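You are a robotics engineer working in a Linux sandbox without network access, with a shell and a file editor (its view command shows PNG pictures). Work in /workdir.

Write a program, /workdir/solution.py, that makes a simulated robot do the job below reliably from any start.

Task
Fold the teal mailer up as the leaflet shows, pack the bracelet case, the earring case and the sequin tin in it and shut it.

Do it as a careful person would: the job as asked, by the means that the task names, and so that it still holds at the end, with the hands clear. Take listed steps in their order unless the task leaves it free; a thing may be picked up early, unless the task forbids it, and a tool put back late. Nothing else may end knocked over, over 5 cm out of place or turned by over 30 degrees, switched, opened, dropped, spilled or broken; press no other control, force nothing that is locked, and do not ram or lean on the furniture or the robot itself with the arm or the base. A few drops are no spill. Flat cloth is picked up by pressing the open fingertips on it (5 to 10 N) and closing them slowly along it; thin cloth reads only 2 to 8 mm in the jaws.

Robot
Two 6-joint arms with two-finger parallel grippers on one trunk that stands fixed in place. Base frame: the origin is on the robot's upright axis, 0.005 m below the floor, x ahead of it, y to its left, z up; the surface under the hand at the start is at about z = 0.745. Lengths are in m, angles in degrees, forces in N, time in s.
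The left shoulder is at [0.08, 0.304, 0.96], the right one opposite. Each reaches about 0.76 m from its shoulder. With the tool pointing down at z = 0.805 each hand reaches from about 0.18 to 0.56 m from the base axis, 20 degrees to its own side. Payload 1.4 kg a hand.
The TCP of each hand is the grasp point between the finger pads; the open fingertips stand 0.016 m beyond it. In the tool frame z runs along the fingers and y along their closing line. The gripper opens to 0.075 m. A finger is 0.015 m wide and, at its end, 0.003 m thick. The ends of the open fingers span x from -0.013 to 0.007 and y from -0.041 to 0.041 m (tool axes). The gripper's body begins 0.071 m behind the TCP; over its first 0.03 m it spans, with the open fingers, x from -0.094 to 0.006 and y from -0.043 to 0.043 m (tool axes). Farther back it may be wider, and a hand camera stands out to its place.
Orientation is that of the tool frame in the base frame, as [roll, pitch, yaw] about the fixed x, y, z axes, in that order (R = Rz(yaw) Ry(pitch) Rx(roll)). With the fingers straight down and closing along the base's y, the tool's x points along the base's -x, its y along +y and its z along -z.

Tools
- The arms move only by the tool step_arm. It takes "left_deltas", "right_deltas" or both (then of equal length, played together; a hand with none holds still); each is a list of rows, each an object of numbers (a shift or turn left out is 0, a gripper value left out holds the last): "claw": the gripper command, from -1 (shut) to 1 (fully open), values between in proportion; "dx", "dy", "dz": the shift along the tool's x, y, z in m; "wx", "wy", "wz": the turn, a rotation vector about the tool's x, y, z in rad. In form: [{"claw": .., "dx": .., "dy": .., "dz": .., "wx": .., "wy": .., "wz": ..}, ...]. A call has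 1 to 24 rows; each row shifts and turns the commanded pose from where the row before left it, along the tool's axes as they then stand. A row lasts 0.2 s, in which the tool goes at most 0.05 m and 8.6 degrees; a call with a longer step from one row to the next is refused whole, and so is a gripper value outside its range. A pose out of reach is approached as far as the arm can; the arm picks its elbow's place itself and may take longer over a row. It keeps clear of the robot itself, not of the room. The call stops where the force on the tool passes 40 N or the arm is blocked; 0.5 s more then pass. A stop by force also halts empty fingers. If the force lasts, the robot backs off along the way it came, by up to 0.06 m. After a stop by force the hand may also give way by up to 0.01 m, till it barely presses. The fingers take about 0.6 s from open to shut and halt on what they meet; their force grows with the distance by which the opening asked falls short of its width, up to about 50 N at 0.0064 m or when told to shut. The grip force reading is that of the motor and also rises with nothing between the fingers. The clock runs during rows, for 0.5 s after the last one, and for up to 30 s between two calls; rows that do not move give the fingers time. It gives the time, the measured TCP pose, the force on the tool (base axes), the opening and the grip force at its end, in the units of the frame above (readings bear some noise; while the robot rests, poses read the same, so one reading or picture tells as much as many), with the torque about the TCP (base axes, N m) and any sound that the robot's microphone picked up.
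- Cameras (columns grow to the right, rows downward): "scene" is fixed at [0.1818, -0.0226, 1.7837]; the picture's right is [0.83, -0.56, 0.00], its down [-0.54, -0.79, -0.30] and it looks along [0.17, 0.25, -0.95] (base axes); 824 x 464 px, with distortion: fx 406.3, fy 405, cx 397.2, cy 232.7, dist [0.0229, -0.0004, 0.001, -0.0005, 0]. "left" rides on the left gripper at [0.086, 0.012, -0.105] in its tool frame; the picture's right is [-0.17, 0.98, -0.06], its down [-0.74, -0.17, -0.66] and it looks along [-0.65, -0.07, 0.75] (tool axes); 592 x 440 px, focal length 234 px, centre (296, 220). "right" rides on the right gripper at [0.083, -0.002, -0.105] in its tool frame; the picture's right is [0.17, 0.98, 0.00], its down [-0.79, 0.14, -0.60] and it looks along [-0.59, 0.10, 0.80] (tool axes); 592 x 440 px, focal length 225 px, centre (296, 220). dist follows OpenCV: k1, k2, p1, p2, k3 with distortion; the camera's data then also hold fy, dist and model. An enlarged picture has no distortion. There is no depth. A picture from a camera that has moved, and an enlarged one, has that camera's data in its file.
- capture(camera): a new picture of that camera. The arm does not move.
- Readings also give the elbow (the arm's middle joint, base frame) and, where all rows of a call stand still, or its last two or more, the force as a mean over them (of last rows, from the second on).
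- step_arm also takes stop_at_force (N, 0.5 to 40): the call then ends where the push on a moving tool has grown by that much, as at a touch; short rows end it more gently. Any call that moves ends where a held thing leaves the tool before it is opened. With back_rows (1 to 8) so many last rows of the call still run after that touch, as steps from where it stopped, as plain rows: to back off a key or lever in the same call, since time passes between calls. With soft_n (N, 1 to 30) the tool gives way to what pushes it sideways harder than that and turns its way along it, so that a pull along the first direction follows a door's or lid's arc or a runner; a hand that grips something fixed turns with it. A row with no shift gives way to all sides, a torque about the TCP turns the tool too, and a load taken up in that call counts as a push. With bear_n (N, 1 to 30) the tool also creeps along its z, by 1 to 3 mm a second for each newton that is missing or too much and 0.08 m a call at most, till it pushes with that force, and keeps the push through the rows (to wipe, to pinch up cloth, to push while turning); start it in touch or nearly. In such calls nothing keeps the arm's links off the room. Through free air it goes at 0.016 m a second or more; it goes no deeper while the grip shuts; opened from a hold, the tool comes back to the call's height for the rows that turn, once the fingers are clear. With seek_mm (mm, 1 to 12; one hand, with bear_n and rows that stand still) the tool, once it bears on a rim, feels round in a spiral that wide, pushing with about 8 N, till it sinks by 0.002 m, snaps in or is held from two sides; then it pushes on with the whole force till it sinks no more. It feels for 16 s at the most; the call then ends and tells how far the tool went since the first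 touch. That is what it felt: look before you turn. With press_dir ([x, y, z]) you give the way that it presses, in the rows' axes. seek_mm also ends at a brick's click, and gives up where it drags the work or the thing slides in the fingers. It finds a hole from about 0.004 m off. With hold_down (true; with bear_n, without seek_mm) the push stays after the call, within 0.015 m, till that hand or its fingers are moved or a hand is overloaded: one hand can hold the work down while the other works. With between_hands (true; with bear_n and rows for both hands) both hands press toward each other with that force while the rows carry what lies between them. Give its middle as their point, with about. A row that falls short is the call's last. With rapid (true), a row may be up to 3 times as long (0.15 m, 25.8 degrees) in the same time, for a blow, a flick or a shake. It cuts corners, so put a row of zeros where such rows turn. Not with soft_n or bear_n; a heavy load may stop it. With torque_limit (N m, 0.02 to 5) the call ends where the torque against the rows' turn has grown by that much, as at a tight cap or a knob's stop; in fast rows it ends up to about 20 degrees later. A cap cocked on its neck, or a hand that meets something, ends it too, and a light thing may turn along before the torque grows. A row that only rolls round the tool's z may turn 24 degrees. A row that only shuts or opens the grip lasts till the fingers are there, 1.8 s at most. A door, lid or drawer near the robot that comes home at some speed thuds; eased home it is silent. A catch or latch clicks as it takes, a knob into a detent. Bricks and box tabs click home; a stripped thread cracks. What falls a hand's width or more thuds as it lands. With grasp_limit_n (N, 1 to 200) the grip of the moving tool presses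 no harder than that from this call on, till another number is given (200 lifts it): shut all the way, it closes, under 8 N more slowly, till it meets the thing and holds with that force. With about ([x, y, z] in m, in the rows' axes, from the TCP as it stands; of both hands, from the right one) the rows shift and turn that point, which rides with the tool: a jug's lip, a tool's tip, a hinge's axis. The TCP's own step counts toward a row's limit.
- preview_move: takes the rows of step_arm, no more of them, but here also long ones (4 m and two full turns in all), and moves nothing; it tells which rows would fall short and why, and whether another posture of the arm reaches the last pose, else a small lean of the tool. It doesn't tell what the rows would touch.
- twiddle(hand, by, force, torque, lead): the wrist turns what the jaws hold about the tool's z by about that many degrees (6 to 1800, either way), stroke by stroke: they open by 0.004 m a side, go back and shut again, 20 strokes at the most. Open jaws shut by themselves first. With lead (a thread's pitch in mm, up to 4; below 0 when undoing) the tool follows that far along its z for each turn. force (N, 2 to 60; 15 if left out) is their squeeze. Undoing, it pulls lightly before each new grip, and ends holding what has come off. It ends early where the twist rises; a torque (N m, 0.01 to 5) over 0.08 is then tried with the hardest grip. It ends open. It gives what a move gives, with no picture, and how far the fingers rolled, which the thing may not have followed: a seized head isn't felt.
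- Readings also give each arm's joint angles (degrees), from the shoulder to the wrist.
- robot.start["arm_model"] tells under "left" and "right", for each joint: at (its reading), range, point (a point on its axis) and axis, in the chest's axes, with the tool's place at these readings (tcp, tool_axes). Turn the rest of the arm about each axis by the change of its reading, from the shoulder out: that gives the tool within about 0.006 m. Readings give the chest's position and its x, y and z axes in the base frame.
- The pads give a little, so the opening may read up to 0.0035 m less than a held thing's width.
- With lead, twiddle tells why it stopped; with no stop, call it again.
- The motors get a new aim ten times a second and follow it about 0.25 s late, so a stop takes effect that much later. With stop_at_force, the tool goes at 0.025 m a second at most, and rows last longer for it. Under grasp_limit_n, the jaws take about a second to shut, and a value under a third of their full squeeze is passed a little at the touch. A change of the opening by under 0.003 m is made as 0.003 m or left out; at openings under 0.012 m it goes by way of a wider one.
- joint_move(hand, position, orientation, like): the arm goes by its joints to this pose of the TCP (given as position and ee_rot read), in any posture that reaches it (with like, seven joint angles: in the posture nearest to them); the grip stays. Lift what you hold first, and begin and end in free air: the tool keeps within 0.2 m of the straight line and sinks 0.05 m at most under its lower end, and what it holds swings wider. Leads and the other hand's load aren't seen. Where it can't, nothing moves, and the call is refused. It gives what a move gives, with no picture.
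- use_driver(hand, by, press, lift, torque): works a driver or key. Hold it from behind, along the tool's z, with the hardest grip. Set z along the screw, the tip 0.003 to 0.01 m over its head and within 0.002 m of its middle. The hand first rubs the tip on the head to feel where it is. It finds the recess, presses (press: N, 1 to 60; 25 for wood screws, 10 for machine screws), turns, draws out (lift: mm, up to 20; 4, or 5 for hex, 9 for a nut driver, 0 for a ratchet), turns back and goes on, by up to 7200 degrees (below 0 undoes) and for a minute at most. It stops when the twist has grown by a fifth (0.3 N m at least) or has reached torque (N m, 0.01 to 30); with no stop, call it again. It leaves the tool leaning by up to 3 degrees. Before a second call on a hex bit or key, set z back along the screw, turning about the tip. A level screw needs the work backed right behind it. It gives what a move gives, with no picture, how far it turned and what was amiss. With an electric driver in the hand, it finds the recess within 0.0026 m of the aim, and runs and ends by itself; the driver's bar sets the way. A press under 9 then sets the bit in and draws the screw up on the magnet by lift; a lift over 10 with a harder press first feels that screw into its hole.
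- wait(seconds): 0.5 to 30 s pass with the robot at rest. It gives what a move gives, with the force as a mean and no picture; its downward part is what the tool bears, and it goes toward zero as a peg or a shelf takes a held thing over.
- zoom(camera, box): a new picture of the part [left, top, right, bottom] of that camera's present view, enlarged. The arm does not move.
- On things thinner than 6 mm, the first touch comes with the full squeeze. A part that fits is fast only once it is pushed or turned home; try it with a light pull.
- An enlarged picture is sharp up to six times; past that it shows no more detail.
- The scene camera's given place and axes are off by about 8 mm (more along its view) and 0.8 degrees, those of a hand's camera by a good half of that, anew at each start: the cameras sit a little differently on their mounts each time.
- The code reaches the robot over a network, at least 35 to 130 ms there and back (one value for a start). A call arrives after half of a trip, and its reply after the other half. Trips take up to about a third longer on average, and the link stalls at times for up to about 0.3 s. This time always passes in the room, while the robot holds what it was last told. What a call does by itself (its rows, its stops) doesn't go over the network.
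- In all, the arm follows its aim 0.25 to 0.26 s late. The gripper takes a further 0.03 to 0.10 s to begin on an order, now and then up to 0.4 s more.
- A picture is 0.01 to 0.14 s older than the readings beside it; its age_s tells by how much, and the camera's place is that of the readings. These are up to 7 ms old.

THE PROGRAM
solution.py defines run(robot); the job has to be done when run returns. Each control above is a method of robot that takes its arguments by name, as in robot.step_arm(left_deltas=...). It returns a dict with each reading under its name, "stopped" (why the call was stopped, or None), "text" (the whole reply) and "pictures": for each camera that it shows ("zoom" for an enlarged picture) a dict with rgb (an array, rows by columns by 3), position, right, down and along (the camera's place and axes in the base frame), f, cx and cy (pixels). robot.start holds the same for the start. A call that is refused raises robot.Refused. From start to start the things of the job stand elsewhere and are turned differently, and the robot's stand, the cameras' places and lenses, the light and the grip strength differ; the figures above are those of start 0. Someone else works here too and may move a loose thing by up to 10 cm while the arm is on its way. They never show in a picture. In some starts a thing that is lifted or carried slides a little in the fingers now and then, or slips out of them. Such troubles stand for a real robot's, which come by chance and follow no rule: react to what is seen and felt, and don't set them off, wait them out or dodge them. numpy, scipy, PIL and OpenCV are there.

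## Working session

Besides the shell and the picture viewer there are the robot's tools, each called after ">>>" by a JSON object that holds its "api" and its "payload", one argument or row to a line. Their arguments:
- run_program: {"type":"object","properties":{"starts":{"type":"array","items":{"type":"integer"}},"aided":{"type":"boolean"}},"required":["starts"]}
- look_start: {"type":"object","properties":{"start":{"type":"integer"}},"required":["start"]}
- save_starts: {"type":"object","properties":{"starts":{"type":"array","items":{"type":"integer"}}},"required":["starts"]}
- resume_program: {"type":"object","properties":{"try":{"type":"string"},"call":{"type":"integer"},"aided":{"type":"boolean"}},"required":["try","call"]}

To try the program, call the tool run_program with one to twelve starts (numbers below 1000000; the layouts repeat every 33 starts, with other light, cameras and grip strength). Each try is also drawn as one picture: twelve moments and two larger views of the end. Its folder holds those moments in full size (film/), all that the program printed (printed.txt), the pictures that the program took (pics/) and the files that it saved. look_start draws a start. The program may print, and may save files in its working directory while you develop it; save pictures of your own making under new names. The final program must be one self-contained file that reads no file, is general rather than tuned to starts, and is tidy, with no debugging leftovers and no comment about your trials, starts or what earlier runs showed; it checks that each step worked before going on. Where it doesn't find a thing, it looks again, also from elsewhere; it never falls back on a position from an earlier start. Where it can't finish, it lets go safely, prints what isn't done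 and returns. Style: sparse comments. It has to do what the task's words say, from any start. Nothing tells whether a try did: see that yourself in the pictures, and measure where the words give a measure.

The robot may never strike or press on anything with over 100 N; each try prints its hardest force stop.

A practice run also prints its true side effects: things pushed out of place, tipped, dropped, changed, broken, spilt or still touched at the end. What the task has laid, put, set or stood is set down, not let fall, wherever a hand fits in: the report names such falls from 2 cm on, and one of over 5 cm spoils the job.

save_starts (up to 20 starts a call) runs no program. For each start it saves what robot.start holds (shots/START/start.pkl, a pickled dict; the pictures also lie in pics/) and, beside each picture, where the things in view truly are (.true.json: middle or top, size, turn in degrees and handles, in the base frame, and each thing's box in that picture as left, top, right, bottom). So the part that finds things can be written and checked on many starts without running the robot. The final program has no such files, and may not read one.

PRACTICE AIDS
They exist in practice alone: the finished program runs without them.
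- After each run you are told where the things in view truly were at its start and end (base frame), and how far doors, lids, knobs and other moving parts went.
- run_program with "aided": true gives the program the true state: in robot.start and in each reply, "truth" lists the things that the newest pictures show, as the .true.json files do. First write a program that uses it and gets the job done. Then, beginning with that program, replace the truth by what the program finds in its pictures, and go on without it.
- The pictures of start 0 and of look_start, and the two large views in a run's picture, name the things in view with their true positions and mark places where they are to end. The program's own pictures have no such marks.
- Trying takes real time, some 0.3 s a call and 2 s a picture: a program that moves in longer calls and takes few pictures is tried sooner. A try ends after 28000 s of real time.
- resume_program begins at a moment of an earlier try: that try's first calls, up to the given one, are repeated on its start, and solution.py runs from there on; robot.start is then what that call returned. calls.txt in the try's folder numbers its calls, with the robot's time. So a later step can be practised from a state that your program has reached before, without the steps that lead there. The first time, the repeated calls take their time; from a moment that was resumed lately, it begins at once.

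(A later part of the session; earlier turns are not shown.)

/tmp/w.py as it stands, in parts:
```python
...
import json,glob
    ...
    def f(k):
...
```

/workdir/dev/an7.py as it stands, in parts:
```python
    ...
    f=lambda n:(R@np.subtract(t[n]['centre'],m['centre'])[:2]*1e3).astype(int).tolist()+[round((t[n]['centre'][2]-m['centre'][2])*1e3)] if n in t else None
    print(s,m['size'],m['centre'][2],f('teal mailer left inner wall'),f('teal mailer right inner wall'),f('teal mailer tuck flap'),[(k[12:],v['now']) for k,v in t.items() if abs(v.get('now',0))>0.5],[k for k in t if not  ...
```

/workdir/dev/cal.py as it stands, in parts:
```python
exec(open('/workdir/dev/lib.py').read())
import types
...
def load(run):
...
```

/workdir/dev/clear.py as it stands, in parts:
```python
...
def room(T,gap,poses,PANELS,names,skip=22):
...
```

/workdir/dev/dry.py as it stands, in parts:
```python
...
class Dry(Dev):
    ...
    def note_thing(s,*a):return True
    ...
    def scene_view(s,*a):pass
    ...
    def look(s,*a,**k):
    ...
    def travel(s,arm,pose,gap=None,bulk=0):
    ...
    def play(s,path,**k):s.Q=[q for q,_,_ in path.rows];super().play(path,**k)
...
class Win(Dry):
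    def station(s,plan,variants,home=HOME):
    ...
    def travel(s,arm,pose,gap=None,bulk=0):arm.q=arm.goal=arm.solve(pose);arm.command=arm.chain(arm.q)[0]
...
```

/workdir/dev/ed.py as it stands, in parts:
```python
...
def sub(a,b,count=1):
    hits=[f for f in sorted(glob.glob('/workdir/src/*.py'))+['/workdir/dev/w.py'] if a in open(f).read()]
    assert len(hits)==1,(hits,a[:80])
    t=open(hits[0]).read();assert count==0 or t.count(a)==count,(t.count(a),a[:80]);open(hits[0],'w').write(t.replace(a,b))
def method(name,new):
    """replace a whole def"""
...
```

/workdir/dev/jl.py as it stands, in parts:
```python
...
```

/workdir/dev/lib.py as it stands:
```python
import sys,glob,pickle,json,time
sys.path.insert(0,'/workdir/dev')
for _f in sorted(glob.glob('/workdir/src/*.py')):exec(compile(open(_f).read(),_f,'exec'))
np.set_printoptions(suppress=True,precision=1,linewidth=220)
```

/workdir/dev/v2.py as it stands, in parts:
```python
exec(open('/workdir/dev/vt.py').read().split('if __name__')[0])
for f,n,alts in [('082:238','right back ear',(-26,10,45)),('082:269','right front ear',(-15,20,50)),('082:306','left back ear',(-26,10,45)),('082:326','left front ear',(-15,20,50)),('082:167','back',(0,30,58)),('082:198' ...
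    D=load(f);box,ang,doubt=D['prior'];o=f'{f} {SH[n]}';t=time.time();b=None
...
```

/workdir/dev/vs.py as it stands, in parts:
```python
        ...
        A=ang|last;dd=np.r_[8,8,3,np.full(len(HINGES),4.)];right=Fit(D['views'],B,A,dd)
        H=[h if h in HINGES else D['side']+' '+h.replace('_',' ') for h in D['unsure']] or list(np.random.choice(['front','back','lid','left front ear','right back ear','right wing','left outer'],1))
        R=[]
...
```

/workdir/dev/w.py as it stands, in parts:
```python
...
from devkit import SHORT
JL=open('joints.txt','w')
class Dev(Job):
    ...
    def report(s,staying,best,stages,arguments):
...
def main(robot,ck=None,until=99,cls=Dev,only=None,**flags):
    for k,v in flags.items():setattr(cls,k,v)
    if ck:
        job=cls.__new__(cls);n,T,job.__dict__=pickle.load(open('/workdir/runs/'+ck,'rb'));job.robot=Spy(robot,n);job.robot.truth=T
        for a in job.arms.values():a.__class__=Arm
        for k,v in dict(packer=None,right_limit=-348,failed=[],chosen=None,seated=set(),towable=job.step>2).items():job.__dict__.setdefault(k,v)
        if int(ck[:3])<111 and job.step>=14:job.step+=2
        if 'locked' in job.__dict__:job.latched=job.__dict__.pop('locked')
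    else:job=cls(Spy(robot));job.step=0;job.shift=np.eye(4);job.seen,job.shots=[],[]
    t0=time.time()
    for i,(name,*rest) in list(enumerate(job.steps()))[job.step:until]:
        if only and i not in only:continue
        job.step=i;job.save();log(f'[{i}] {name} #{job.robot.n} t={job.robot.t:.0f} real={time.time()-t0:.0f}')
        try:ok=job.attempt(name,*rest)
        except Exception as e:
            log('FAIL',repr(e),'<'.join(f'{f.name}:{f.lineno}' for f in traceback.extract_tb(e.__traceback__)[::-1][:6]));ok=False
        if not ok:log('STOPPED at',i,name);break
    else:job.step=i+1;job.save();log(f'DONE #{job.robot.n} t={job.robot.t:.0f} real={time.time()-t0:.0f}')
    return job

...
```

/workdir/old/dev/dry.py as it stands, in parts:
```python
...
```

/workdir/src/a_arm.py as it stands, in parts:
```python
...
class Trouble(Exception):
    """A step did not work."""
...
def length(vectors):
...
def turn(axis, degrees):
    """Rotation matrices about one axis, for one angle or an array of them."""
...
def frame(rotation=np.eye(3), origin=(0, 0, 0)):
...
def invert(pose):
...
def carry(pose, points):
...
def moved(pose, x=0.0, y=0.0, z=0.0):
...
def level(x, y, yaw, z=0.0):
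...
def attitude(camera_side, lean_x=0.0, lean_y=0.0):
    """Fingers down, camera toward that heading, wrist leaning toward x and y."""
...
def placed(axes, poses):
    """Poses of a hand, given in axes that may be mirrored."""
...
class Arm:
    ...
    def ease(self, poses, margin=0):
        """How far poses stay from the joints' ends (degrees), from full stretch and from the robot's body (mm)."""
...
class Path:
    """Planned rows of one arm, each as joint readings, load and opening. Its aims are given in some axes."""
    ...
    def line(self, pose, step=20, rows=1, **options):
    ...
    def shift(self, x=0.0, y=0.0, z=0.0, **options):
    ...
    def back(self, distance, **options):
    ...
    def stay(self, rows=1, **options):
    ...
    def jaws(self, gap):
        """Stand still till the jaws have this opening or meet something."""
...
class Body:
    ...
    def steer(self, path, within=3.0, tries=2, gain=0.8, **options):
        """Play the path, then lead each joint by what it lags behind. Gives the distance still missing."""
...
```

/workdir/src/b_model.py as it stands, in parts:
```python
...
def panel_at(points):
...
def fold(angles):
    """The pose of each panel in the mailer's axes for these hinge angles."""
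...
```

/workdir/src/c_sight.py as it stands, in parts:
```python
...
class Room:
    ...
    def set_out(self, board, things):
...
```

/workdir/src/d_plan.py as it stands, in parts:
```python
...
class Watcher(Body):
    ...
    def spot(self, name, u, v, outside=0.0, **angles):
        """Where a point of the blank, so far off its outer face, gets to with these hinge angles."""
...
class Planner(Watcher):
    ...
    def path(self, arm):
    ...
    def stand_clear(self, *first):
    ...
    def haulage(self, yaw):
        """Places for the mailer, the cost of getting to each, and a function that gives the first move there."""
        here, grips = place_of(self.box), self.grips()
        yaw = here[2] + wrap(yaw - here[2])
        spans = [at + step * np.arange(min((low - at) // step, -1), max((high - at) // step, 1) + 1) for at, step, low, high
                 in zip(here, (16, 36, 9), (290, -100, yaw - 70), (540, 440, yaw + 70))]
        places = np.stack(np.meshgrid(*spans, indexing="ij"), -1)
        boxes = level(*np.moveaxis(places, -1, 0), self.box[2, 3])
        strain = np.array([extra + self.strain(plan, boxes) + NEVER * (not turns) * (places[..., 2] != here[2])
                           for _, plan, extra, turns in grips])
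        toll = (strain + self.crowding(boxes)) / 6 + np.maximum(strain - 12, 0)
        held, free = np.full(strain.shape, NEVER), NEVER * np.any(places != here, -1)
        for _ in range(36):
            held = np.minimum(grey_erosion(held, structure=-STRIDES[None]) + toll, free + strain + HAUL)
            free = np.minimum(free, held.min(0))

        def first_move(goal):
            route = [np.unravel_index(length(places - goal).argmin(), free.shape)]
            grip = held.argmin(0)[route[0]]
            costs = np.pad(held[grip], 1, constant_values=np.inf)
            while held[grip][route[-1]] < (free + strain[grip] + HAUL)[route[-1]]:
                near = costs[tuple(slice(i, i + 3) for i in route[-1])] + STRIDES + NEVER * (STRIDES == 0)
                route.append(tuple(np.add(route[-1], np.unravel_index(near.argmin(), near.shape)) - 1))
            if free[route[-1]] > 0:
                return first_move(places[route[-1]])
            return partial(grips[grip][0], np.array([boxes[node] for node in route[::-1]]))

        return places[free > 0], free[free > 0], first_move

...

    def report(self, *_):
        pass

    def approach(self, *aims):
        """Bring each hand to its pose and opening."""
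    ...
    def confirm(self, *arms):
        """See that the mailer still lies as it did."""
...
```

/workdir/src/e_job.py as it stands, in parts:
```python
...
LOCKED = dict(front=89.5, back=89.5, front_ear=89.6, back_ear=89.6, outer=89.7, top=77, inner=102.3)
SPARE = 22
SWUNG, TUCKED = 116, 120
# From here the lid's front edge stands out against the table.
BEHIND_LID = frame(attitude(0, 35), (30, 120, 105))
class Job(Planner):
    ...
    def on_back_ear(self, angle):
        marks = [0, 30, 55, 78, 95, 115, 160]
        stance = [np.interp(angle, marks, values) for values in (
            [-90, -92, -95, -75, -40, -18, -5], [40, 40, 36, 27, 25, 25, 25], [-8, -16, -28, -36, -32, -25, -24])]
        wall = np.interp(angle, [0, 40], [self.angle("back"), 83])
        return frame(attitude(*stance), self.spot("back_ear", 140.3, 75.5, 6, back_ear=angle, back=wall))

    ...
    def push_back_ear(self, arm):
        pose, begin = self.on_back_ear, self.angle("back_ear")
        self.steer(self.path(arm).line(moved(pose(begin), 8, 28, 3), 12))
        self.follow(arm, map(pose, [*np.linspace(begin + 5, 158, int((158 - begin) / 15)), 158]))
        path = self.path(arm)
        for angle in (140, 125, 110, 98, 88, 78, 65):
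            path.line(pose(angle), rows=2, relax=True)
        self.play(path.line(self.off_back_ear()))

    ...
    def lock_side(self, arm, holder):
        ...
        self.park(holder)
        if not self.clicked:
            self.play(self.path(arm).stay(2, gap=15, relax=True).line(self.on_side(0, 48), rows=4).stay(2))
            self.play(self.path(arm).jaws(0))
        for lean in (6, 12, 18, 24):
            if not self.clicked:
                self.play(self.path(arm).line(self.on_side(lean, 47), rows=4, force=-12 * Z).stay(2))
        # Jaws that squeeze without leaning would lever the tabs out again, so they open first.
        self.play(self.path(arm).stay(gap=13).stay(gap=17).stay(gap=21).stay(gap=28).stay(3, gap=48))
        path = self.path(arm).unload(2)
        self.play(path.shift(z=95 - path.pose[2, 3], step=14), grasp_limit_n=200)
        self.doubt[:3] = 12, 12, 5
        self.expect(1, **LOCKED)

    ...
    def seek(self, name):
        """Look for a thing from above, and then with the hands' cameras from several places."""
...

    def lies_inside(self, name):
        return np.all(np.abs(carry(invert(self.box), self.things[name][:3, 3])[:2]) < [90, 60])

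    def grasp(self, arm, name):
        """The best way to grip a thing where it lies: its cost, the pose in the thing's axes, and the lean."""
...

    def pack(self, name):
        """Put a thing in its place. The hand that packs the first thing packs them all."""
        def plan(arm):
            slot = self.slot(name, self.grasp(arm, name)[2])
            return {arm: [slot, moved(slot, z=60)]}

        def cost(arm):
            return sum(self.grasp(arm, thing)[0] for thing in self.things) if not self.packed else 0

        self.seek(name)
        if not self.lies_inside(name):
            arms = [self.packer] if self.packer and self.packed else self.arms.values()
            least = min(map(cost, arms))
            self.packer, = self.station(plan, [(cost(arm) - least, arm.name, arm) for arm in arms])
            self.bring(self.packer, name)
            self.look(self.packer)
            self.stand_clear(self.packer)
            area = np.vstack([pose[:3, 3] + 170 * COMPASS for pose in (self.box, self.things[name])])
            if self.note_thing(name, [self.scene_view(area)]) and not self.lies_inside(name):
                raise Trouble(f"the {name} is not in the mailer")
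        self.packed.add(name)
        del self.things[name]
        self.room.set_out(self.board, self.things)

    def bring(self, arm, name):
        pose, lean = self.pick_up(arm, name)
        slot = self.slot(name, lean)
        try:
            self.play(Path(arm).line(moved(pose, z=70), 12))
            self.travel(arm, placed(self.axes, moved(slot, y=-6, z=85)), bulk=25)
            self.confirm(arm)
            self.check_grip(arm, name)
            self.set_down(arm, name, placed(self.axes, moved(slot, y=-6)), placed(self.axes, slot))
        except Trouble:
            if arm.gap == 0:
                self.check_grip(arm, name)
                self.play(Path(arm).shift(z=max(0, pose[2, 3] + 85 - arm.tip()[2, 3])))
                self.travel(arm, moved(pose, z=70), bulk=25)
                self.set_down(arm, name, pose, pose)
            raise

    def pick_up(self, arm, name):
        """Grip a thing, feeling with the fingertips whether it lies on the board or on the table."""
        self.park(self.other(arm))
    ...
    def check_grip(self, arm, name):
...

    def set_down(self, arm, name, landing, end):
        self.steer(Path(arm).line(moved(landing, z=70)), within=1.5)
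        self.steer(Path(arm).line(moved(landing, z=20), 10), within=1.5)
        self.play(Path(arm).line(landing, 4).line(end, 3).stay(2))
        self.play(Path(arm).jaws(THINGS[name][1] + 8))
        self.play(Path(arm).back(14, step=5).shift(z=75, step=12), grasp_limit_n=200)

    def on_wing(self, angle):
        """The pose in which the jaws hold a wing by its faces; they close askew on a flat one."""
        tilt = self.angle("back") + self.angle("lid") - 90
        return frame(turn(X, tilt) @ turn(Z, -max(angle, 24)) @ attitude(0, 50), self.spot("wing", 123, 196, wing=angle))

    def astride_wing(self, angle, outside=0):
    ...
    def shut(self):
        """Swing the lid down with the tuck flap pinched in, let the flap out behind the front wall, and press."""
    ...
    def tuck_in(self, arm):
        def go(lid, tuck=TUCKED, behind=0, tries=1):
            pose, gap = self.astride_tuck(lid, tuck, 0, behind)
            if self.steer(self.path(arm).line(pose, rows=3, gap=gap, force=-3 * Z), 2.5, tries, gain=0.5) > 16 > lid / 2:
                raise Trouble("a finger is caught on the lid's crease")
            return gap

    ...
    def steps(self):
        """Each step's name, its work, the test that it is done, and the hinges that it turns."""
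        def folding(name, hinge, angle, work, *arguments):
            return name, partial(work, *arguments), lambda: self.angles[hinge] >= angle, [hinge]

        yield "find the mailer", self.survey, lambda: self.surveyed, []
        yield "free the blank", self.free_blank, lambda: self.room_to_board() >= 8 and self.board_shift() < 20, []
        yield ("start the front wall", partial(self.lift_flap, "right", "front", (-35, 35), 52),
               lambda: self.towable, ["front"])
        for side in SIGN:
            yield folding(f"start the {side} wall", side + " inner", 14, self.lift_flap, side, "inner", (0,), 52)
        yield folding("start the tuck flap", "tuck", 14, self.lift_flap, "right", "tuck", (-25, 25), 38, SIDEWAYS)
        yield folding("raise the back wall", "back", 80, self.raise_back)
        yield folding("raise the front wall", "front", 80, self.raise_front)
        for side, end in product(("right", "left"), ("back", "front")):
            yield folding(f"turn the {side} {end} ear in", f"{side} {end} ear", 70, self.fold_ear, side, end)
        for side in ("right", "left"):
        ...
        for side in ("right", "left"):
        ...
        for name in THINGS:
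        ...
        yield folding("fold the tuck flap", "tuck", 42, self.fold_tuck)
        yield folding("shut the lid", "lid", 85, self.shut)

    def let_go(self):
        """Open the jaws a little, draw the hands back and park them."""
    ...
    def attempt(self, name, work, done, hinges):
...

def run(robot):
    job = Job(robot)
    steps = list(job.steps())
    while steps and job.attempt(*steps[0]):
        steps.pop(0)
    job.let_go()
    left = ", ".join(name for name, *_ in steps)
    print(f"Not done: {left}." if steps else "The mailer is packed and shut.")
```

```bash
cd /workdir && cat dev/all.sh dev/dd.sh; cat > /tmp/t.py <<'E'
exec(open('/workdir/dev/lib.py').read())
job=Job.__new__(Job);job.side='right';job.angles=dict.fromkeys(HINGES,0.)|{'front':84,'back':83,'lid':-9,'tuck':20,'right inner':22,'right front ear':-10}
st=pickle.load(open('/workdir/shots/0/start.pkl','rb'));arms={n:Arm(n,st) for n in SIGN}
def dense(name,angles):
    i=NAMES.index(name);P=np.mgrid[-240:241:3,-130:301:3,:1].reshape(3,-1).T.astype(float);P=P[panel_at(P)==i];return cKDTree(carry(fold(angles)[i],P))
fing=FINGER[:,:3]+1.5*Y;H=np.vstack([fing,fing*[1,-1,1],PALM[:,:3]]);R=RADII[:len(H)]
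T={'w83':dense('right wing',job.angles),'w91':dense('right wing',job.angles|dict(back=91,lid=-5))}|{n[-5:]:dense(n,job.angles) for n in('front','right front ear','right inner')}
A=np.array([-20,0,15,30,45,50,55,60,65,70,78,87,95,105,115,130,145,158])
places=np.stack(np.meshgrid(np.arange(290,541,10),np.arange(-100,441,20),np.arange(-130,-49,5),indexing='ij'),-1).reshape(-1,3);boxes=level(*places.T,745)
def test(marks,*V):
    P=np.array([frame(attitude(*[np.interp(a,marks,v) for v in V]),job.on_back_ear(a)[:3,3]) for a in A]);B=carry(P,H)
    print(marks,*V);print('     ',A)
    for n,t in T.items():print(n.rjust(5),np.int32((t.query(B)[0]-R).min(1)))
    print('  ear',np.int32([ (dense('right back ear',job.angles|{'right back ear':a}).query(b)[0]-R)[np.r_[1:9,10:18]].min() for a,b in zip(A,B)]))
    for n,a in arms.items():
        e=a.ease(boxes[:,None]@placed(np.diag([SIGN[n],1,1,1.]),P)).min(1);print(n,'ease>3',(e>3).sum(),'best',e.max().round(),end=' ')
    print()
test([0, 30, 55, 78, 95, 115, 160],[-90, -92, -95, -75, -40, -18, -5], [40, 40, 36, 27, 25, 25, 25], [-8, -16, -28, -36, -32, -25, -24])
test([0, 30, 62, 82, 98, 117, 160],[-90, -92, -100, -80, -42, -18, -5], [40, 41, 38, 27, 25, 25, 25], [-8, -17, -37, -40, -34, -26, -24])
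test([0, 30, 66, 84, 100, 118, 160],[-90, -92, -100, -78, -42, -18, -5], [40, 41, 36, 26, 25, 25, 25], [-8, -16, -38, -40, -34, -26, -24])
E
python3 /tmp/t.py
```

```text
cd /workdir; bash dev/dd.sh "range(0,33,2)" "range(1,33,2)" | grep . | sed -E 's/\[0\] box \[[^]]*\]//; s/  +/ /g' | sort -k2 -n > /tmp/all.txt
cd /workdir;(python3 dev/dry.py a "$1" & python3 dev/dry.py b "$2"; wait) | grep -v ^While
python3 - <<'P'
import re,os;V=os.environ.get('V')
for d in 'ab':
    t=open(f'/tmp/dry{d}/log.txt').read().replace("'","").replace(', ',',').replace('left','L').replace('right','R')
    for blk in t.split('=== ')[1:]:
        o=''
        for st in re.split(r'\n(?=\[\d+\])',blk):
            L=st.split('\n');x=[]
            for l in L[1:]:
                l=' '.join(l.split())
                if l.startswith('station'):
                    if '>' in l:
                        if V or int(l.split()[1].split('>')[1])>20:x.append(l[8:])
                    elif int(l.split()[1])>15:x.append(l[8:])
                elif l.startswith('travel'):
                    v=[int(k) for k in re.findall(r'-?\d+',l)]
                    if min(v)<-6:x.append(f'T{l[7]}{min(v)}@{v.index(min(v))}/{len(v)-1}')
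                elif l and not l.startswith(('STOP','DONE')):x.append(l.replace('crowd,strain,risk',''))
            if x or not o:o+=(L[0].split()[0] if o else L[0])+' '+' '.join(x)+' '
        print(o+'\n')
P
[0, 30, 55, 78, 95, 115, 160] [-90, -92, -95, -75, -40, -18, -5] [40, 40, 36, 27, 25, 25, 25] [-8, -16, -28, -36, -32, -25, -24]
      [-20   0  15  30  45  50  55  60  65  70  78  87  95 105 115 130 145 158]
  w83 [14 20 29 21 18 19 18 13 14 21 22 30 40 43 43 41 35 28]
  w91 [21 19 20 26 15 12 11  5 -2  1  3  9 19 20 28 27 20 12]
front [103 104  97  89  76  72  68  69  62  54  41  30  22  21  22  23  27  33]
t ear [67 65 54 45 32 29 28 27 27 28 28 29 23 23 24 26 31 38]
inner [31 22 19 22 26 27 29 32 36 40 46 44 29 23 25 28 32 35]
  ear [-9 -5 -3 -1 -1 -1  0 -1 -2 -2 -3 -2 -1  1  3  4  3  3]
left ease>3 5184 best 55.0 right ease>3 3961 best 55.0 
[0, 30, 62, 82, 98, 117, 160] [-90, -92, -100, -80, -42, -18, -5] [40, 41, 38, 27, 25, 25, 25] [-8, -17, -37, -40, -34, -26, -24]
      [-20   0  15  30  45  50  55  60  65  70  78  87  95 105 115 130 145 158]
  w83 [14 20 29 23 26 28 29 32 30 28 31 31 38 44 44 41 35 28]
  w91 [21 19 21 28 21 21 22 24 18 10 14 10 17 22 28 28 20 12]
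front [103 104  97  89  74  70  66  64  62  55  42  30  22  19  20  22  27  33]
t ear [67 65 54 43 28 26 25 26 28 29 27 28 23 21 22 25 31 38]
inner [31 22 19 21 24 24 24 24 28 35 42 51 37 24 22 27 32 35]
  ear [-9 -5 -3 -1 -1  0  0  0  0  0 -1 -1  0  1  4  4  3  3]
left ease>3 5042 best 50.0 right ease>3 3902 best 50.0 
[0, 30, 66, 84, 100, 118, 160] [-90, -92, -100, -78, -42, -18, -5] [40, 41, 36, 26, 25, 25, 25] [-8, -16, -38, -40, -34, -26, -24]
      [-20   0  15  30  45  50  55  60  65  70  78  87  95 105 115 130 145 158]
  w83 [14 20 29 23 24 25 26 28 31 29 32 31 37 44 44 42 35 28]
  w91 [21 19 21 27 19 18 19 20 20 13 13 11 15 21 27 28 20 12]
front [103 104  97  90  74  70  66  63  61  55  43  30  23  19  20  22  27  33]
t ear [67 65 55 45 30 27 26 26 28 29 28 27 24 21 22 25 31 38]
inner [31 22 19 21 25 26 27 27 27 34 42 51 42 26 22 27 32 35]
  ear [-9 -5 -3 -1 -1  0  0  0  0  0  0 -1  0  1  4  4  3  3]
left ease>3 5041 best 50.0 right ease>3 3862 best 50.0 
```

```bash
cd /workdir && cat > /tmp/e.py <<'E'
import sys;sys.path.insert(0,'/workdir/dev')
from ed import *
sub('''marks = [0, 30, 55, 78, 95, 115, 160]''','''marks = [0, 30, 66, 84, 100, 118, 160]''')
sub('''[-90, -92, -95, -75, -40, -18, -5], [40, 40, 36, 27, 25, 25, 25], [-8, -16, -28, -36, -32, -25, -24])]''','''[-90, -92, -100, -78, -42, -18, -5], [40, 41, 36, 26, 25, 25, 25], [-8, -16, -38, -40, -34, -26, -24])]''')
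E
python3 /tmp/e.py; cat > dev/lags.py <<'E'
"""lags.py runs...: per function, the largest lags at the end of calls"""
import sys,glob,os;sys.path.insert(0,'/workdir/dev');os.chdir('/tmp');from w import *
from collections import defaultdict
D=defaultdict(list)
for d in [d for r in sys.argv[1:] for d in sorted(glob.glob(f'/workdir/runs/{r}_*/'))]:
    if not os.path.exists(d+'ck01.pkl'):continue
    arms=pickle.load(open(d+'ck01.pkl','rb'))[2]['arms']
    for l in open(d+'joints.txt'):
        n,a,fn,goal,q,_,_,_,F=json.loads(l);A=arms[a];D[fn].append((length((A.tip(np.array(q))-A.tip(np.array(goal)))[:3,3]),length(F),d.split('/')[-2].replace('start',''),n))
for fn,v in D.items():
    v.sort(reverse=True);L=[x[0] for x in v];f=sorted(v,key=lambda x:-x[1])
    print(fn,len(v),'p50,p99 %.0f %.0f'%tuple(np.percentile(L,[50,99])),*['%.0f@%s#%d'%(x[0],*x[2:]) for x in v[:4]],'| F p99 %.0f'%np.percentile([x[1] for x in v],99),*['%.0f@%s#%d'%x[1:] for x in f[:2]])
E
python3 dev/lags.py 119 121
```

```text
travel 2371 p50,p99 3 8 30@121_28#904 21@121_28#879 14@119_16#803 14@121_37#706 | F p99 11 13@121_28#21 13@119_16#11
lift_flap 1089 p50,p99 4 32 42@119_24#238 40@119_24#148 36@119_24#175 36@119_24#176 | F p99 30 32@119_20#54 32@119_20#69
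press_on 208 p50,p99 5 12 15@121_28#455 14@121_28#428 12@119_16#311 11@121_31#280 | F p99 30 32@121_53#224 32@119_21#340
drag 56 p50,p99 3 11 14@121_28#118 9@119_26#36 8@119_12#78 8@119_26#141 | F p99 16 17@119_26#36 15@121_34#126
take_front 939 p50,p99 2 8 35@119_16#819 34@119_16#859 11@119_17#670 10@119_16#857 | F p99 10 36@119_16#819 33@119_16#859
clamp 604 p50,p99 3 11 39@119_16#820 38@119_16#860 15@121_31#140 14@121_44#99 | F p99 9 38@119_16#820 35@119_16#860
tow 377 p50,p99 4 16 18@121_32#200 17@121_49#232 17@119_22#196 16@121_57#204 | F p99 9 10@121_29#123 9@121_57#137
leave_front 275 p50,p99 2 6 6@119_16#673 6@119_16#630 6@119_16#724 6@121_37#517 | F p99 8 12@121_49#126 10@121_29#124
raise_back 707 p50,p99 3 21 30@119_26#209 24@119_21#166 23@119_21#192 22@119_21#167 | F p99 12 17@119_21#167 16@119_21#189
crease 297 p50,p99 4 44 45@121_28#267 44@121_28#266 44@121_28#270 44@121_28#271 | F p99 23 24@121_27#184 23@121_28#219
lift_off 175 p50,p99 2 6 8@121_57#192 7@121_34#400 6@121_57#388 6@119_16#549 | F p99 6 7@119_26#570 7@121_57#192
raise_front 338 p50,p99 5 27 41@119_25#217 36@121_28#257 28@121_37#243 27@121_49#257 | F p99 14 17@121_37#287 16@119_25#216
push_back_ear 644 p50,p99 3 15 77@121_28#339 27@121_28#338 18@119_23#335 16@121_34#364 | F p99 11 21@121_28#339 13@121_53#284
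turn_front_ear 316 p50,p99 2 5 7@121_53#319 7@119_16#390 6@121_34#397 5@121_27#341 | F p99 10 13@121_53#317 11@121_53#312
fold_side 43 p50,p99 4 7 7@119_19#411 7@119_16#420 6@121_31#425 6@121_28#569 | F p99 24 24@119_18#454 23@121_53#400
square_back 141 p50,p99 3 11 11@121_44#400 11@119_23#415 10@121_29#383 10@119_17#417 | F p99 11 13@121_34#430 11@121_29#381
raise_side 527 p50,p99 3 9 12@121_57#440 11@121_53#418 10@121_53#411 10@121_31#511 | F p99 14 15@121_29#397 15@119_19#430
crease_top 485 p50,p99 3 26 28@119_21#466 27@119_22#410 26@119_17#442 26@119_23#440 | F p99 13 15@119_17#443 14@119_18#483
lock_side 611 p50,p99 3 46 50@121_28#543 49@121_31#556 48@119_22#513 48@121_27#411 | F p99 17 20@119_22#506 18@121_34#561
seat_side 55 p50,p99 2 5 5@119_16#555 5@119_17#558 4@119_18#591 4@121_53#538 | F p99 7 7@119_18#592 7@121_53#539
pick_up 400 p50,p99 3 16 26@121_37#690 22@121_37#712 22@121_37#711 19@121_37#713 | F p99 15 21@121_27#608 17@121_31#658
bring 63 p50,p99 3 12 14@119_22#564 12@119_18#715 11@119_25#584 9@121_49#647 | F p99 7 9@119_18#715 7@121_37#715
set_down 424 p50,p99 3 9 12@119_26#600 11@119_21#682 10@119_12#546 9@121_53#594 | F p99 12 13@119_18#624 12@119_21#681
fold_wing 48 p50,p99 4 8 8@119_12#699 7@119_25#729 7@121_31#748 7@121_31#700 | F p99 21 21@121_53#685 21@121_28#843
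turn_wing 229 p50,p99 2 6 8@121_37#834 7@121_32#621 6@119_17#712 6@121_28#844 | F p99 10 10@121_31#754 10@119_25#700
pinch_wing 383 p50,p99 3 9 12@119_17#691 10@119_17#689 9@121_57#713 9@121_53#701 | F p99 13 14@119_25#711 14@121_37#848
fold_tuck 44 p50,p99 2 5 5@121_32#689 4@121_32#686 4@119_25#759 4@121_49#768 | F p99 11 11@119_26#755 10@121_44#747
shut 109 p50,p99 3 8 9@121_31#802 8@121_27#741 8@119_25#783 8@119_19#788 | F p99 17 17@121_37#978 17@121_37#989
go 270 p50,p99 3 18 31@119_16#796 24@119_16#795 23@119_16#777 16@119_16#797 | F p99 10 16@119_16#799 15@119_16#796
tuck_in 20 p50,p99 7 10 11@119_26#779 9@121_27#740 8@121_31#801 8@121_32#710 | F p99 7 7@121_32#710 7@121_31#801
let_go 139 p50,p99 2 11 13@119_16#861 12@119_16#821 8@121_37#694 8@119_18#698 | F p99 9 10@119_16#809 9@121_53#629
push_board_back 10 p50,p99 4 11 11@121_34#49 6@119_21#49 4@119_21#47 4@119_21#51 | F p99 8 8@119_21#47 7@119_21#49
```

```bash
cd /workdir && grep -h "!!" runs/11[89]_*/log.txt runs/12[01]_*/log.txt /dev/null -H | sed -E 's/runs.(.*).log.txt: */\1 /; s/the force on the tool passed its limit at//; s/\(the readings.*//' | cut -c1-110; for x in "121_start27 400 418" "121_start27 468 490" "121_start34 478 500" "121_start29 420 445"; do python3 dev/jl.py $x | grep lock_side | cut -c1-500; done
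```

```text
118_start17 #573 !! stopped in row 4 (left hand):  46 N 
119_start12 #192 !! the right forearm leant on something, up to 8 N
119_start12 #427 !! heard: click, click
119_start12 #503 !! heard: click, click
119_start16 #190 !! the right forearm leant on something, up to 5 N
119_start16 #191 !! the right forearm leant on something, up to 5 N
119_start16 #192 !! the right forearm leant on something, up to 5 N
119_start16 #193 !! the right forearm leant on something, up to 5 N
119_start16 #194 !! the right forearm leant on something, up to 5 N
119_start16 #198 !! the right forearm leant on something, up to 6 N
119_start16 #469 !! heard: click, click
119_start16 #536 !! heard: click, click
119_start16 #805 !! stopped in row 8 (left hand): the held thing left the tool; the commanded pose is now the 
119_start17 #208 !! the right forearm leant on something, up to 5 N
119_start17 #209 !! the right forearm leant on something, up to 6 N
119_start17 #210 !! the right forearm leant on something, up to 6 N
119_start17 #211 !! the right forearm leant on something, up to 6 N
119_start17 #212 !! the right forearm leant on something, up to 4 N
119_start17 #216 !! the right forearm leant on something, up to 9 N
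119_start17 #217 !! the right forearm leant on something, up to 5 N
119_start17 #218 !! the right forearm leant on something, up to 5 N
119_start17 #465 !! heard: click, click
119_start17 #540 !! heard: click, click
119_start18 #235 !! the right forearm leant on something, up to 8 N
119_start18 #236 !! the right forearm leant on something, up to 4 N
119_start18 #436 !! stopped in row 3 (left hand):  40 N 
119_start18 #504 !! heard: click, click
119_start18 #581 !! heard: click, click
119_start19 #203 !! the right forearm leant on something, up to 10 N
119_start19 #204 !! the right forearm leant on something, up to 4 N
119_start19 #205 !! the right forearm leant on something, up to 4 N
119_start19 #462 !! heard: click, click
119_start19 #537 !! heard: click, click
119_start20 #202 !! the right forearm leant on something, up to 5 N
119_start20 #203 !! the right forearm leant on something, up to 5 N
119_start20 #204 !! the right forearm leant on something, up to 4 N
119_start20 #207 !! the right forearm leant on something, up to 5 N
119_start21 #168 !! stopped in row 2 (left hand):  41 N 
119_start21 #217 !! the right forearm leant on something, up to 6 N
119_start21 #218 !! the right forearm leant on something, up to 6 N
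119_start21 #219 !! the right forearm leant on something, up to 6 N
119_start21 #220 !! the right forearm leant on something, up to 5 N
119_start21 #224 !! the right forearm leant on something, up to 9 N
119_start21 #488 !! heard: click, click
119_start21 #563 !! heard: click, click
119_start22 #176 !! the right forearm leant on something, up to 5 N
119_start22 #177 !! the right forearm leant on something, up to 6 N
119_start22 #178 !! the right forearm leant on something, up to 6 N
119_start22 #179 !! the right forearm leant on something, up to 5 N
119_start22 #182 !! the right forearm leant on something, up to 8 N
119_start22 #433 !! heard: click, click
119_start22 #434 !! stopped in row 2 (right hand):  65 N 
119_start22 #512 !! heard: click, click
119_start23 #189 !! the right forearm leant on something, up to 5 N
119_start23 #190 !! the right forearm leant on something, up to 7 N
119_start23 #191 !! the right forearm leant on something, up to 6 N
119_start23 #192 !! the right forearm leant on something, up to 5 N
119_start23 #193 !! the right forearm leant on something, up to 4 N
119_start23 #195 !! the right forearm leant on something, up to 8 N
119_start23 #461 !! heard: click, click
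119_start23 #526 !! heard: click, click
119_start24 #85 !! stopped in row 22 (left hand):  40 N 
119_start25 #180 !! the right forearm leant on something, up to 8 N
119_start25 #181 !! the right forearm leant on something, up to 4 N
119_start25 #468 !! heard: click, click
119_start25 #546 !! heard: click, click
119_start26 #234 !! the right forearm leant on something, up to 6 N
119_start26 #235 !! the right forearm leant on something, up to 6 N
119_start26 #236 !! the right forearm leant on something, up to 6 N
119_start26 #237 !! the right forearm leant on something, up to 5 N
119_start26 #241 !! the right forearm leant on something, up to 7 N
119_start26 #484 !! heard: click, click
119_start26 #558 !! heard: click, click
120_start22 #433 !! heard: click, click
121_start27 #187 !! the right forearm leant on something, up to 10 N
121_start27 #411 !! heard: click, click
121_start27 #486 !! heard: click, click
121_start27 #487 !! stopped in row 2 (left hand):  40 N 
121_start28 #222 !! the right forearm leant on something, up to 7 N
121_start28 #340 !! stopped in row 5 (right hand):  72 N 
121_start28 #542 !! heard: click, click
121_start28 #619 !! heard: click, click
121_start29 #167 !! the right forearm leant on something, up to 6 N
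121_start29 #168 !! the right forearm leant on something, up to 5 N
121_start29 #169 !! the right forearm leant on something, up to 6 N
121_start29 #170 !! the right forearm leant on something, up to 6 N
121_start29 #171 !! the right forearm leant on something, up to 5 N
121_start29 #172 !! the right forearm leant on something, up to 5 N
121_start29 #174 !! the right forearm leant on something, up to 6 N
121_start29 #430 !! heard: click, click
121_start29 #503 !! heard: click, click
121_start31 #127 !! right hand out of reach, approached as far as the arm can: row 13 (row 13: the arm would m
121_start31 #201 !! the right forearm leant on something, up to 4 N
121_start31 #202 !! the right forearm leant on something, up to 4 N
121_start31 #255 !! the right forearm leant on something, up to 5 N
121_start31 #477 !! heard: click, click
121_start31 #555 !! heard: click, click
121_start32 #181 !! the right forearm leant on something, up to 7 N
121_start32 #182 !! the right forearm leant on something, up to 5 N
121_start32 #183 !! the right forearm leant on something, up to 6 N
121_start32 #184 !! the right forearm leant on something, up to 6 N
121_start32 #185 !! the right forearm leant on something, up to 5 N
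121_start32 #186 !! the right forearm leant on something, up to 7 N
121_start32 #416 !! heard: click, click
121_start32 #483 !! heard: click, click
121_start34 #222 !! the right forearm leant on something, up to 6 N
121_start34 #223 !! the right forearm leant on something, up to 7 N
121_start34 #224 !! the right forearm leant on something, up to 6 N
121_start34 #225 !! the right forearm leant on something, up to 5 N
121_start34 #226 !! the right forearm leant on something, up to 5 N
121_start34 #229 !! the right forearm leant on something, up to 7 N
121_start34 #478 !! heard: click, click
121_start34 #479 !! stopped in row 2 (right hand):  51 N 
121_start34 #562 !! heard: click, click
121_start37 #54 !! stopped in row 16 (left hand):  40 N 
121_start37 #206 !! the right forearm leant on something, up to 8 N
121_start37 #207 !! the right forearm leant on something, up to 4 N
121_start37 #208 !! the right forearm leant on something, up to 4 N
121_start37 #582 !! heard: click, click
121_start37 #658 !! heard: click, click
121_start44 #117 !! stopped in row 2 (left hand):  40 N 
121_start44 #166 !! the right forearm leant on something, up to 5 N
121_start44 #167 !! the right forearm leant on something, up to 7 N
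121_start44 #168 !! the right forearm leant on something, up to 6 N
121_start44 #169 !! the right forearm leant on something, up to 4 N
121_start44 #172 !! the right forearm leant on something, up to 8 N
121_start44 #447 !! heard: click, click
121_start44 #526 !! heard: click, click
121_start49 #211 !! the right forearm leant on something, up to 5 N
121_start49 #212 !! the right forearm leant on something, up to 5 N
121_start49 #213 !! the right forearm leant on something, up to 5 N
121_start49 #214 !! the right forearm leant on something, up to 5 N
121_start49 #215 !! the right forearm leant on something, up to 5 N
121_start49 #216 !! the right forearm leant on something, up to 5 N
121_start49 #217 !! the right forearm leant on something, up to 6 N
121_start49 #442 !! heard: click, click
121_start49 #540 !! heard: click, click
121_start53 #193 !! the right forearm leant on something, up to 5 N
121_start53 #194 !! the right forearm leant on something, up to 6 N
121_start53 #195 !! the right forearm leant on something, up to 5 N
121_start53 #196 !! the right forearm leant on something, up to 5 N
121_start53 #199 !! the right forearm leant on something, up to 8 N
121_start53 #448 !! heard: click, click
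121_start53 #528 !! heard: click, click
121_start57 #182 !! the right forearm leant on something, up to 4 N
121_start57 #183 !! the right forearm leant on something, up to 6 N
121_start57 #184 !! the right forearm leant on something, up to 5 N
121_start57 #185 !! the right forearm leant on something, up to 5 N
121_start57 #186 !! the right forearm leant on something, up to 5 N
121_start57 #190 !! the right forearm leant on something, up to 8 N
121_start57 #474 !! heard: click, click
121_start57 #552 !! heard: click, click
lock_side r #400 113,-18,66(1,0,1) #401 92,-19,69(-1,-1,3) #402 77,-19,60(2,-1,-1) #403 94,-16,29(-2,2,6) 
lock_side l #404 -58,-61,104(0,3,-1) 
lock_side r #406 96,-19,46(1,-1,-2) #407 96,-20,46(1,-2,-2) #408 90,-21,38(-6,-3,-9) #409 72,-14,36(-23,4,-11) #410 61,-11,40(-35,7,-7) #411 50,-5,43(-46,13,-4) #412 85,-31,15(-10,-13,-32) #413 86,-35,94(0,-3,-1) 
lock_side l #475 163,-29,52(-1,0,-1) #476 144,-16,47(1,-1,1) #477 134,-15,58(1,1,0) #478 115,-15,65(1,1,0) #479 95,-16,66(2,0,0) #480 76,-16,61(3,0,1) #481 90,-15,30(-4,1,7) 
lock_side r #482 -53,-62,105(0,-2,0) 
lock_side l #484 94,-15,49(0,1,1) #485 94,-16,49(0,1,1) #486 92,-18,46(-2,-2,-1) 
lock_side r #478 92,-23,37(-3,-5,-10) 
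lock_side r #420 114,-17,66(2,1,0) #421 94,-17,66(1,1,1) #422 78,-18,63(3,0,3) #423 93,-14,39(-2,4,17) 
lock_side l #424 -55,-64,106(0,0,0) 
lock_side r #426 96,-20,44(1,-2,-4) #427 97,-20,46(1,-2,-2) #428 93,-22,37(-3,-4,-10) #429 90,-21,36(-6,-3,-11) #430 84,-20,36(-11,-2,-11) #431 101,-40,13(6,-22,-34) #432 102,-40,93(1,-1,-2) 
```

```bash
cd /workdir; cat > /tmp/e.py <<'E'
import sys;sys.path.insert(0,'/workdir/dev')
from ed import *
method('follow','''
    def follow(self, arm, poses, limit=60, **options):
        for pose in poses:
            if self.steer(self.path(arm).line(pose, **{"rows": 2} | options), tries=1) > limit:
                raise Trouble("the hand is caught")
''')
sub('''self.follow(arm, map(pose, [*np.linspace(begin + 5, 158, int((158 - begin) / 15)), 158]))''','''self.follow(arm, map(pose, [*np.linspace(begin + 5, 158, int((158 - begin) / 15)), 158]), limit=23)''')
sub('''        self.play(self.path(arm).stay(gap=13).stay(gap=17).stay(gap=21).stay(gap=28).stay(3, gap=48))
''','''        self.play(self.path(arm).stay(2, force=-5 * Z).stay(gap=13).stay(gap=18).stay(gap=26).stay(3, gap=48))
''')
method('lies_inside','''
    def place_in_mailer(self, name):
        return carry(invert(self.axes), self.things[name][:3, 3])[:2]

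    def lies_inside(self, name):
        return np.all(np.abs(self.place_in_mailer(name)) < [90, 60])
''')
method('pack','''
    def pack(self, name):
        """Put a thing in its place. The hand that packs the first thing packs them all."""
        def plan(arm):
            slot = self.slot(name, self.grasp(arm, name)[2])
            return {arm: [slot, moved(slot, z=60)]}

        def cost(arm):
            return sum(self.grasp(arm, thing)[0] for thing in self.things) if not self.packed else 0

        self.seek(name)
        if not self.lies_inside(name):
            arms = [self.packer] if self.packer and self.packed else self.arms.values()
            least = min(map(cost, arms))
            self.packer, = self.station(plan, [(cost(arm) - least, arm.name, arm) for arm in arms])
            self.bring(self.packer, name)
            self.look(self.packer)
            self.stand_clear(self.packer)
        area = np.vstack([pose[:3, 3] + 170 * COMPASS for pose in (self.box, self.things[name])])
        if self.note_thing(name, [self.scene_view(area)], 2 * HALF_CARD):
            if not self.lies_inside(name):
                raise Trouble(f"the {name} is not in the mailer")
            if self.place_in_mailer(name)[1] - THINGS[name][1] / 2 < TUCK_LINE and len(self.failed) < 4:
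                self.move_back(self.packer, name)
        self.packed.add(name)
        del self.things[name]
        self.room.set_out(self.board, self.things)

    def move_back(self, arm, name):
        """Take a thing out of the way of the tuck flap."""
        slot = self.slot(name, 15)
        here = moved(slot, *self.place_in_mailer(name) - slot[:2, 3])
        self.approach((arm, moved(here, z=85), THINGS[name][1] + 10))
        self.steer(self.path(arm).line(moved(here, z=25), 10), within=1.5)
        self.play(self.path(arm).line(here, 4).jaws(0).stay(2), grasp_limit_n=12)
        self.check_grip(arm, name)
        self.lay(arm, name, *placed(self.axes, np.array([here, slot])))
''')
method('bring','''
    def bring(self, arm, name):
        pose, lean = self.pick_up(arm, name)
        off_grip = frame(origin=carry(invert(pose), arm.tip()[:3, 3]) * [1, 0, 1])
        slot, pose = self.slot(name, lean) @ off_grip, pose @ off_grip
        try:
            self.play(Path(arm).line(moved(pose, z=70), 12))
            self.travel(arm, placed(self.axes, moved(slot, y=-6, z=85)), bulk=25)
            self.confirm(arm)
            self.check_grip(arm, name)
            self.set_down(arm, name, placed(self.axes, moved(slot, y=-6)), placed(self.axes, slot))
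        except Trouble:
            if arm.gap == 0:
                self.check_grip(arm, name)
                self.play(Path(arm).shift(z=max(0, pose[2, 3] + 85 - arm.tip()[2, 3])))
                self.travel(arm, moved(pose, z=70), bulk=25)
                self.set_down(arm, name, pose, pose)
            raise
''')
method('set_down','''
    def set_down(self, arm, name, landing, end):
        self.steer(Path(arm).line(moved(landing, z=70)), within=1.5)
        self.steer(Path(arm).line(moved(landing, z=20), 10), within=1.5)
        self.lay(arm, name, landing, end)

    def lay(self, arm, name, landing, end):
        """Come in just above the ground, so as to push aside what is in the way rather than land on it."""
        self.play(Path(arm).line(moved(landing, z=6), 4).line(moved(end, z=5), 3).line(end, 3).stay(2))
        self.play(Path(arm).jaws(THINGS[name][1] + 8))
        self.play(Path(arm).back(14, step=5).shift(z=75, step=12), grasp_limit_n=200)
''')
sub("SPARE = 22\n","SPARE = 22\nTUCK_LINE = -51\n")
E
python3 /tmp/e.py; for r in runs/119_start*/ runs/121_start*/; do grep -h "tilt" $r/log.txt | sed -E 's/ +/ /g; s/(bracelet|earring) case|sequin tin//; s/tilt/t/' | tr '\n' ' '; echo; done
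```

```text
  [-2.8 31.3 10. ] t 0   [ 31.7 -20.3 10. ] t 0   [-33.3 -17.7 10. ] t 0 
  [-3.2 31.6 10. ] t 0   [ 29.1 -25.7 10. ] t 0   [-32.1 -20.6 10. ] t 0 
  [-1.2 33.7 10. ] t 0   [ 30.6 -16.6 10. ] t 0   [-35.2 -18.6 10. ] t 0 
  [-1.3 30.1 10. ] t 0   [ 30.5 -23.2 10. ] t 0   [-29.7 -18.5 10. ] t 0 
  [-2.4 31.2 10. ] t 0   [ 31.2 -16.7 10. ] t 0   [-35.2 -16.6 10. ] t 0 

  [-7. 29.3 10. ] t 0   [ 31.9 -17.6 10. ] t 0   [-31.9 -22.3 10. ] t 0 
  [-2.2 32.3 10. ] t 0   [ 30.4 -19.7 10. ] t 0   [-33. -21.2 10. ] t 0 
  [-0.9 29.3 10. ] t 0   [ 32.7 -23.5 10. ] t 0   [-32.7 -23.7 10. ] t 0 

  [-2. 29.9 10. ] t 0   [-32.4 -19.1 10. ] t 0   [ 32.8 -22.9 10. ] t 0 
  [-2.4 32.2 10. ] t 0   [ 27.8 -18.2 10. ] t 0   [-31.8 -19.8 10. ] t 0 
  [ 0.2 30.4 10. ] t 0   [ 29.7 -21.6 10. ] t 0   [-31.9 -17.6 10. ] t 0 
  [-5.3 29.6 10. ] t 0   [ 29.4 -18.3 10. ] t 0   [-31.3 -21.1 10. ] t 0 
  [ 3.9 31.2 10. ] t 0   [ 30.6 -17.9 10. ] t 0   [-34.4 -17.2 11. ] t 0 

  [-3.5 29.2 10. ] t 0   [ 32.8 -23.7 10. ] t 0   [-30.5 -20.9 10. ] t 0 
  [ 2.9 32.9 10. ] t 0   [ 32.4 -19.9 10. ] t 0   [-33. -21.2 10. ] t 0 
  [-3.2 30.9 10. ] t 0   [ 31.4 -18.9 10. ] t 0   [-33.1 -18.8 10. ] t 0 
  [-2.5 31. 10. ] t 0   [-29.5 -30.5 10. ] t 0   [ 33.4 -24.4 10. ] t 0 
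  [ 2. 33. 10.] t 0   [ 32. -18. 10.] t 0   [-31.3 -21.9 10. ] t 0 
  [ 3.6 29.9 10. ] t 0   [ 33. -19.8 10. ] t 0   [-32.6 -21.8 10. ] t 0 
  [-3.1 31.2 10. ] t 0   [ 27.8 -19.7 10. ] t 0   [-34.1 -18.8 10. ] t 0 
  [-5. 31. 10.] t 0   [ 32.6 -20.6 10. ] t 0   [-35.3 -17.5 10. ] t 0 
```

```bash
cd /workdir && cat > /tmp/e.py <<'E'
import sys;sys.path.insert(0,'/workdir/dev')
from ed import *
sub('''yield folding("shut the lid", "lid", 85, self.shut)''','''yield folding("shut the lid", "lid", 87, self.shut)''')
method('run','''
def run(robot):
    job = Job(robot)
    steps = list(job.steps())
    try:
        while steps and job.attempt(*steps[0]):
            steps.pop(0)
    finally:
        job.let_go()
        left = ", ".join(name for name, *_ in steps)
        print(f"Not done: {left}." if steps else "The mailer is packed and shut.")
''')
sub('''        spans = [at + step * np.arange(min((low - at) // step, -1), max((high - at) // step, 1) + 1) for at, step, low, high
                 in zip(here, (16, 36, 9), (290, -100, yaw - 70), (540, 440, yaw + 70))]''','''        spans = [at + step * np.arange(min((low - at) // step, -1), max((high - at) // step, 1) + 1)
                 for at, step, low, high in zip(here, (16, 36, 9), (290, -100, yaw - 70), (540, 440, yaw + 70))]''')
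sub('''        return frame(turn(X, tilt) @ turn(Z, -max(angle, 24)) @ attitude(0, 50), self.spot("wing", 123, 196, wing=angle))''','''        stance = turn(X, tilt) @ turn(Z, -max(angle, 24)) @ attitude(0, 50)
        return frame(stance, self.spot("wing", 123, 196, wing=angle))''')
sub('''            if self.steer(self.path(arm).line(pose, rows=3, gap=gap, force=-3 * Z), 2.5, tries, gain=0.5) > 16 > lid / 2:
''','''            miss = self.steer(self.path(arm).line(pose, rows=3, gap=gap, force=-3 * Z), 2.5, tries, gain=0.5)
            if miss > 16 and lid < 32:
''')
sub('''    t0=time.time()
''','''    t0=time.time()
    if flags.get('NUDGE') and int(robot.start['right_position'][0]*1e4)%3==0:globals()['TUCK_LINE']=-30;log('NUDGE')
''')
E
python3 /tmp/e.py; cat > dev/build.sh <<'E'
#!/bin/bash
cd /workdir; python3 - <<'P'
import glob,re
t=''.join(open(f).read() for f in sorted(glob.glob('src/*.py')))
t=t.replace('    def report(self, *_):\n        pass\n\n','')
t=re.sub(r' *self\.report(_grip)?\(.*\n','',t)
open('final.py','w').write(t);compile(t,'final','exec')
print(len(t.split('\n')),'lines; long:',[i for i,l in enumerate(t.split('\n'),1) if len(l)>120],'report' in t)
names=set(re.findall(r'def (\w+)',t))|set(re.findall(r'\b[A-Z][A-Z_]{2,}\b',t))|set(re.findall(r'self\.(\w+)',t))
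print('once:',[n for n in names if len(re.findall(r'\b'+n+r'\b',t))<2])
P
E
bash dev/build.sh; python3 -m pyflakes final.py 2>&1 | head; time bash dev/all.sh; cut -c1-330 /tmp/all.txt
```

```text
2164 lines; long: [2110] False
once: ['CHAIN_APPROX_NONE', 'CC_STAT_AREA', 'MORPH_ELLIPSE', 'TCP', 'MORPH_GRADIENT', 'RETR_EXTERNAL', 'run', 'INTER_LINEAR', 'BORDER_CONSTANT', 'MORPH_CLOSE']
python3.13: No module named pyflakes
Still running in the background as job /tmp/bash_jobs.1000/ddd65977011a (pid 20432).
```

```bash
cd /workdir; cat /tmp/bash_jobs.1000/ddd65977011a/rc 2>/dev/null; tail -40 /tmp/bash_jobs.1000/ddd65977011a/stdout | cut -c1-330; ps aux | grep dry.py | head -3; sed -n 2110p final.py
```

```text
2164 lines; long: [2110] False
once: ['CHAIN_APPROX_NONE', 'CC_STAT_AREA', 'MORPH_ELLIPSE', 'TCP', 'MORPH_GRADIENT', 'RETR_EXTERNAL', 'run', 'INTER_LINEAR', 'BORDER_CONSTANT', 'MORPH_CLOSE']
python3.13: No module named pyflakes
agent    20483  0.0  0.0   4320  2664 ?        S    20:40   0:00 grep dry.py
            yield f"press the {side} wall home", partial(self.seat_side, side), lambda side=side: side in self.seated, []
```

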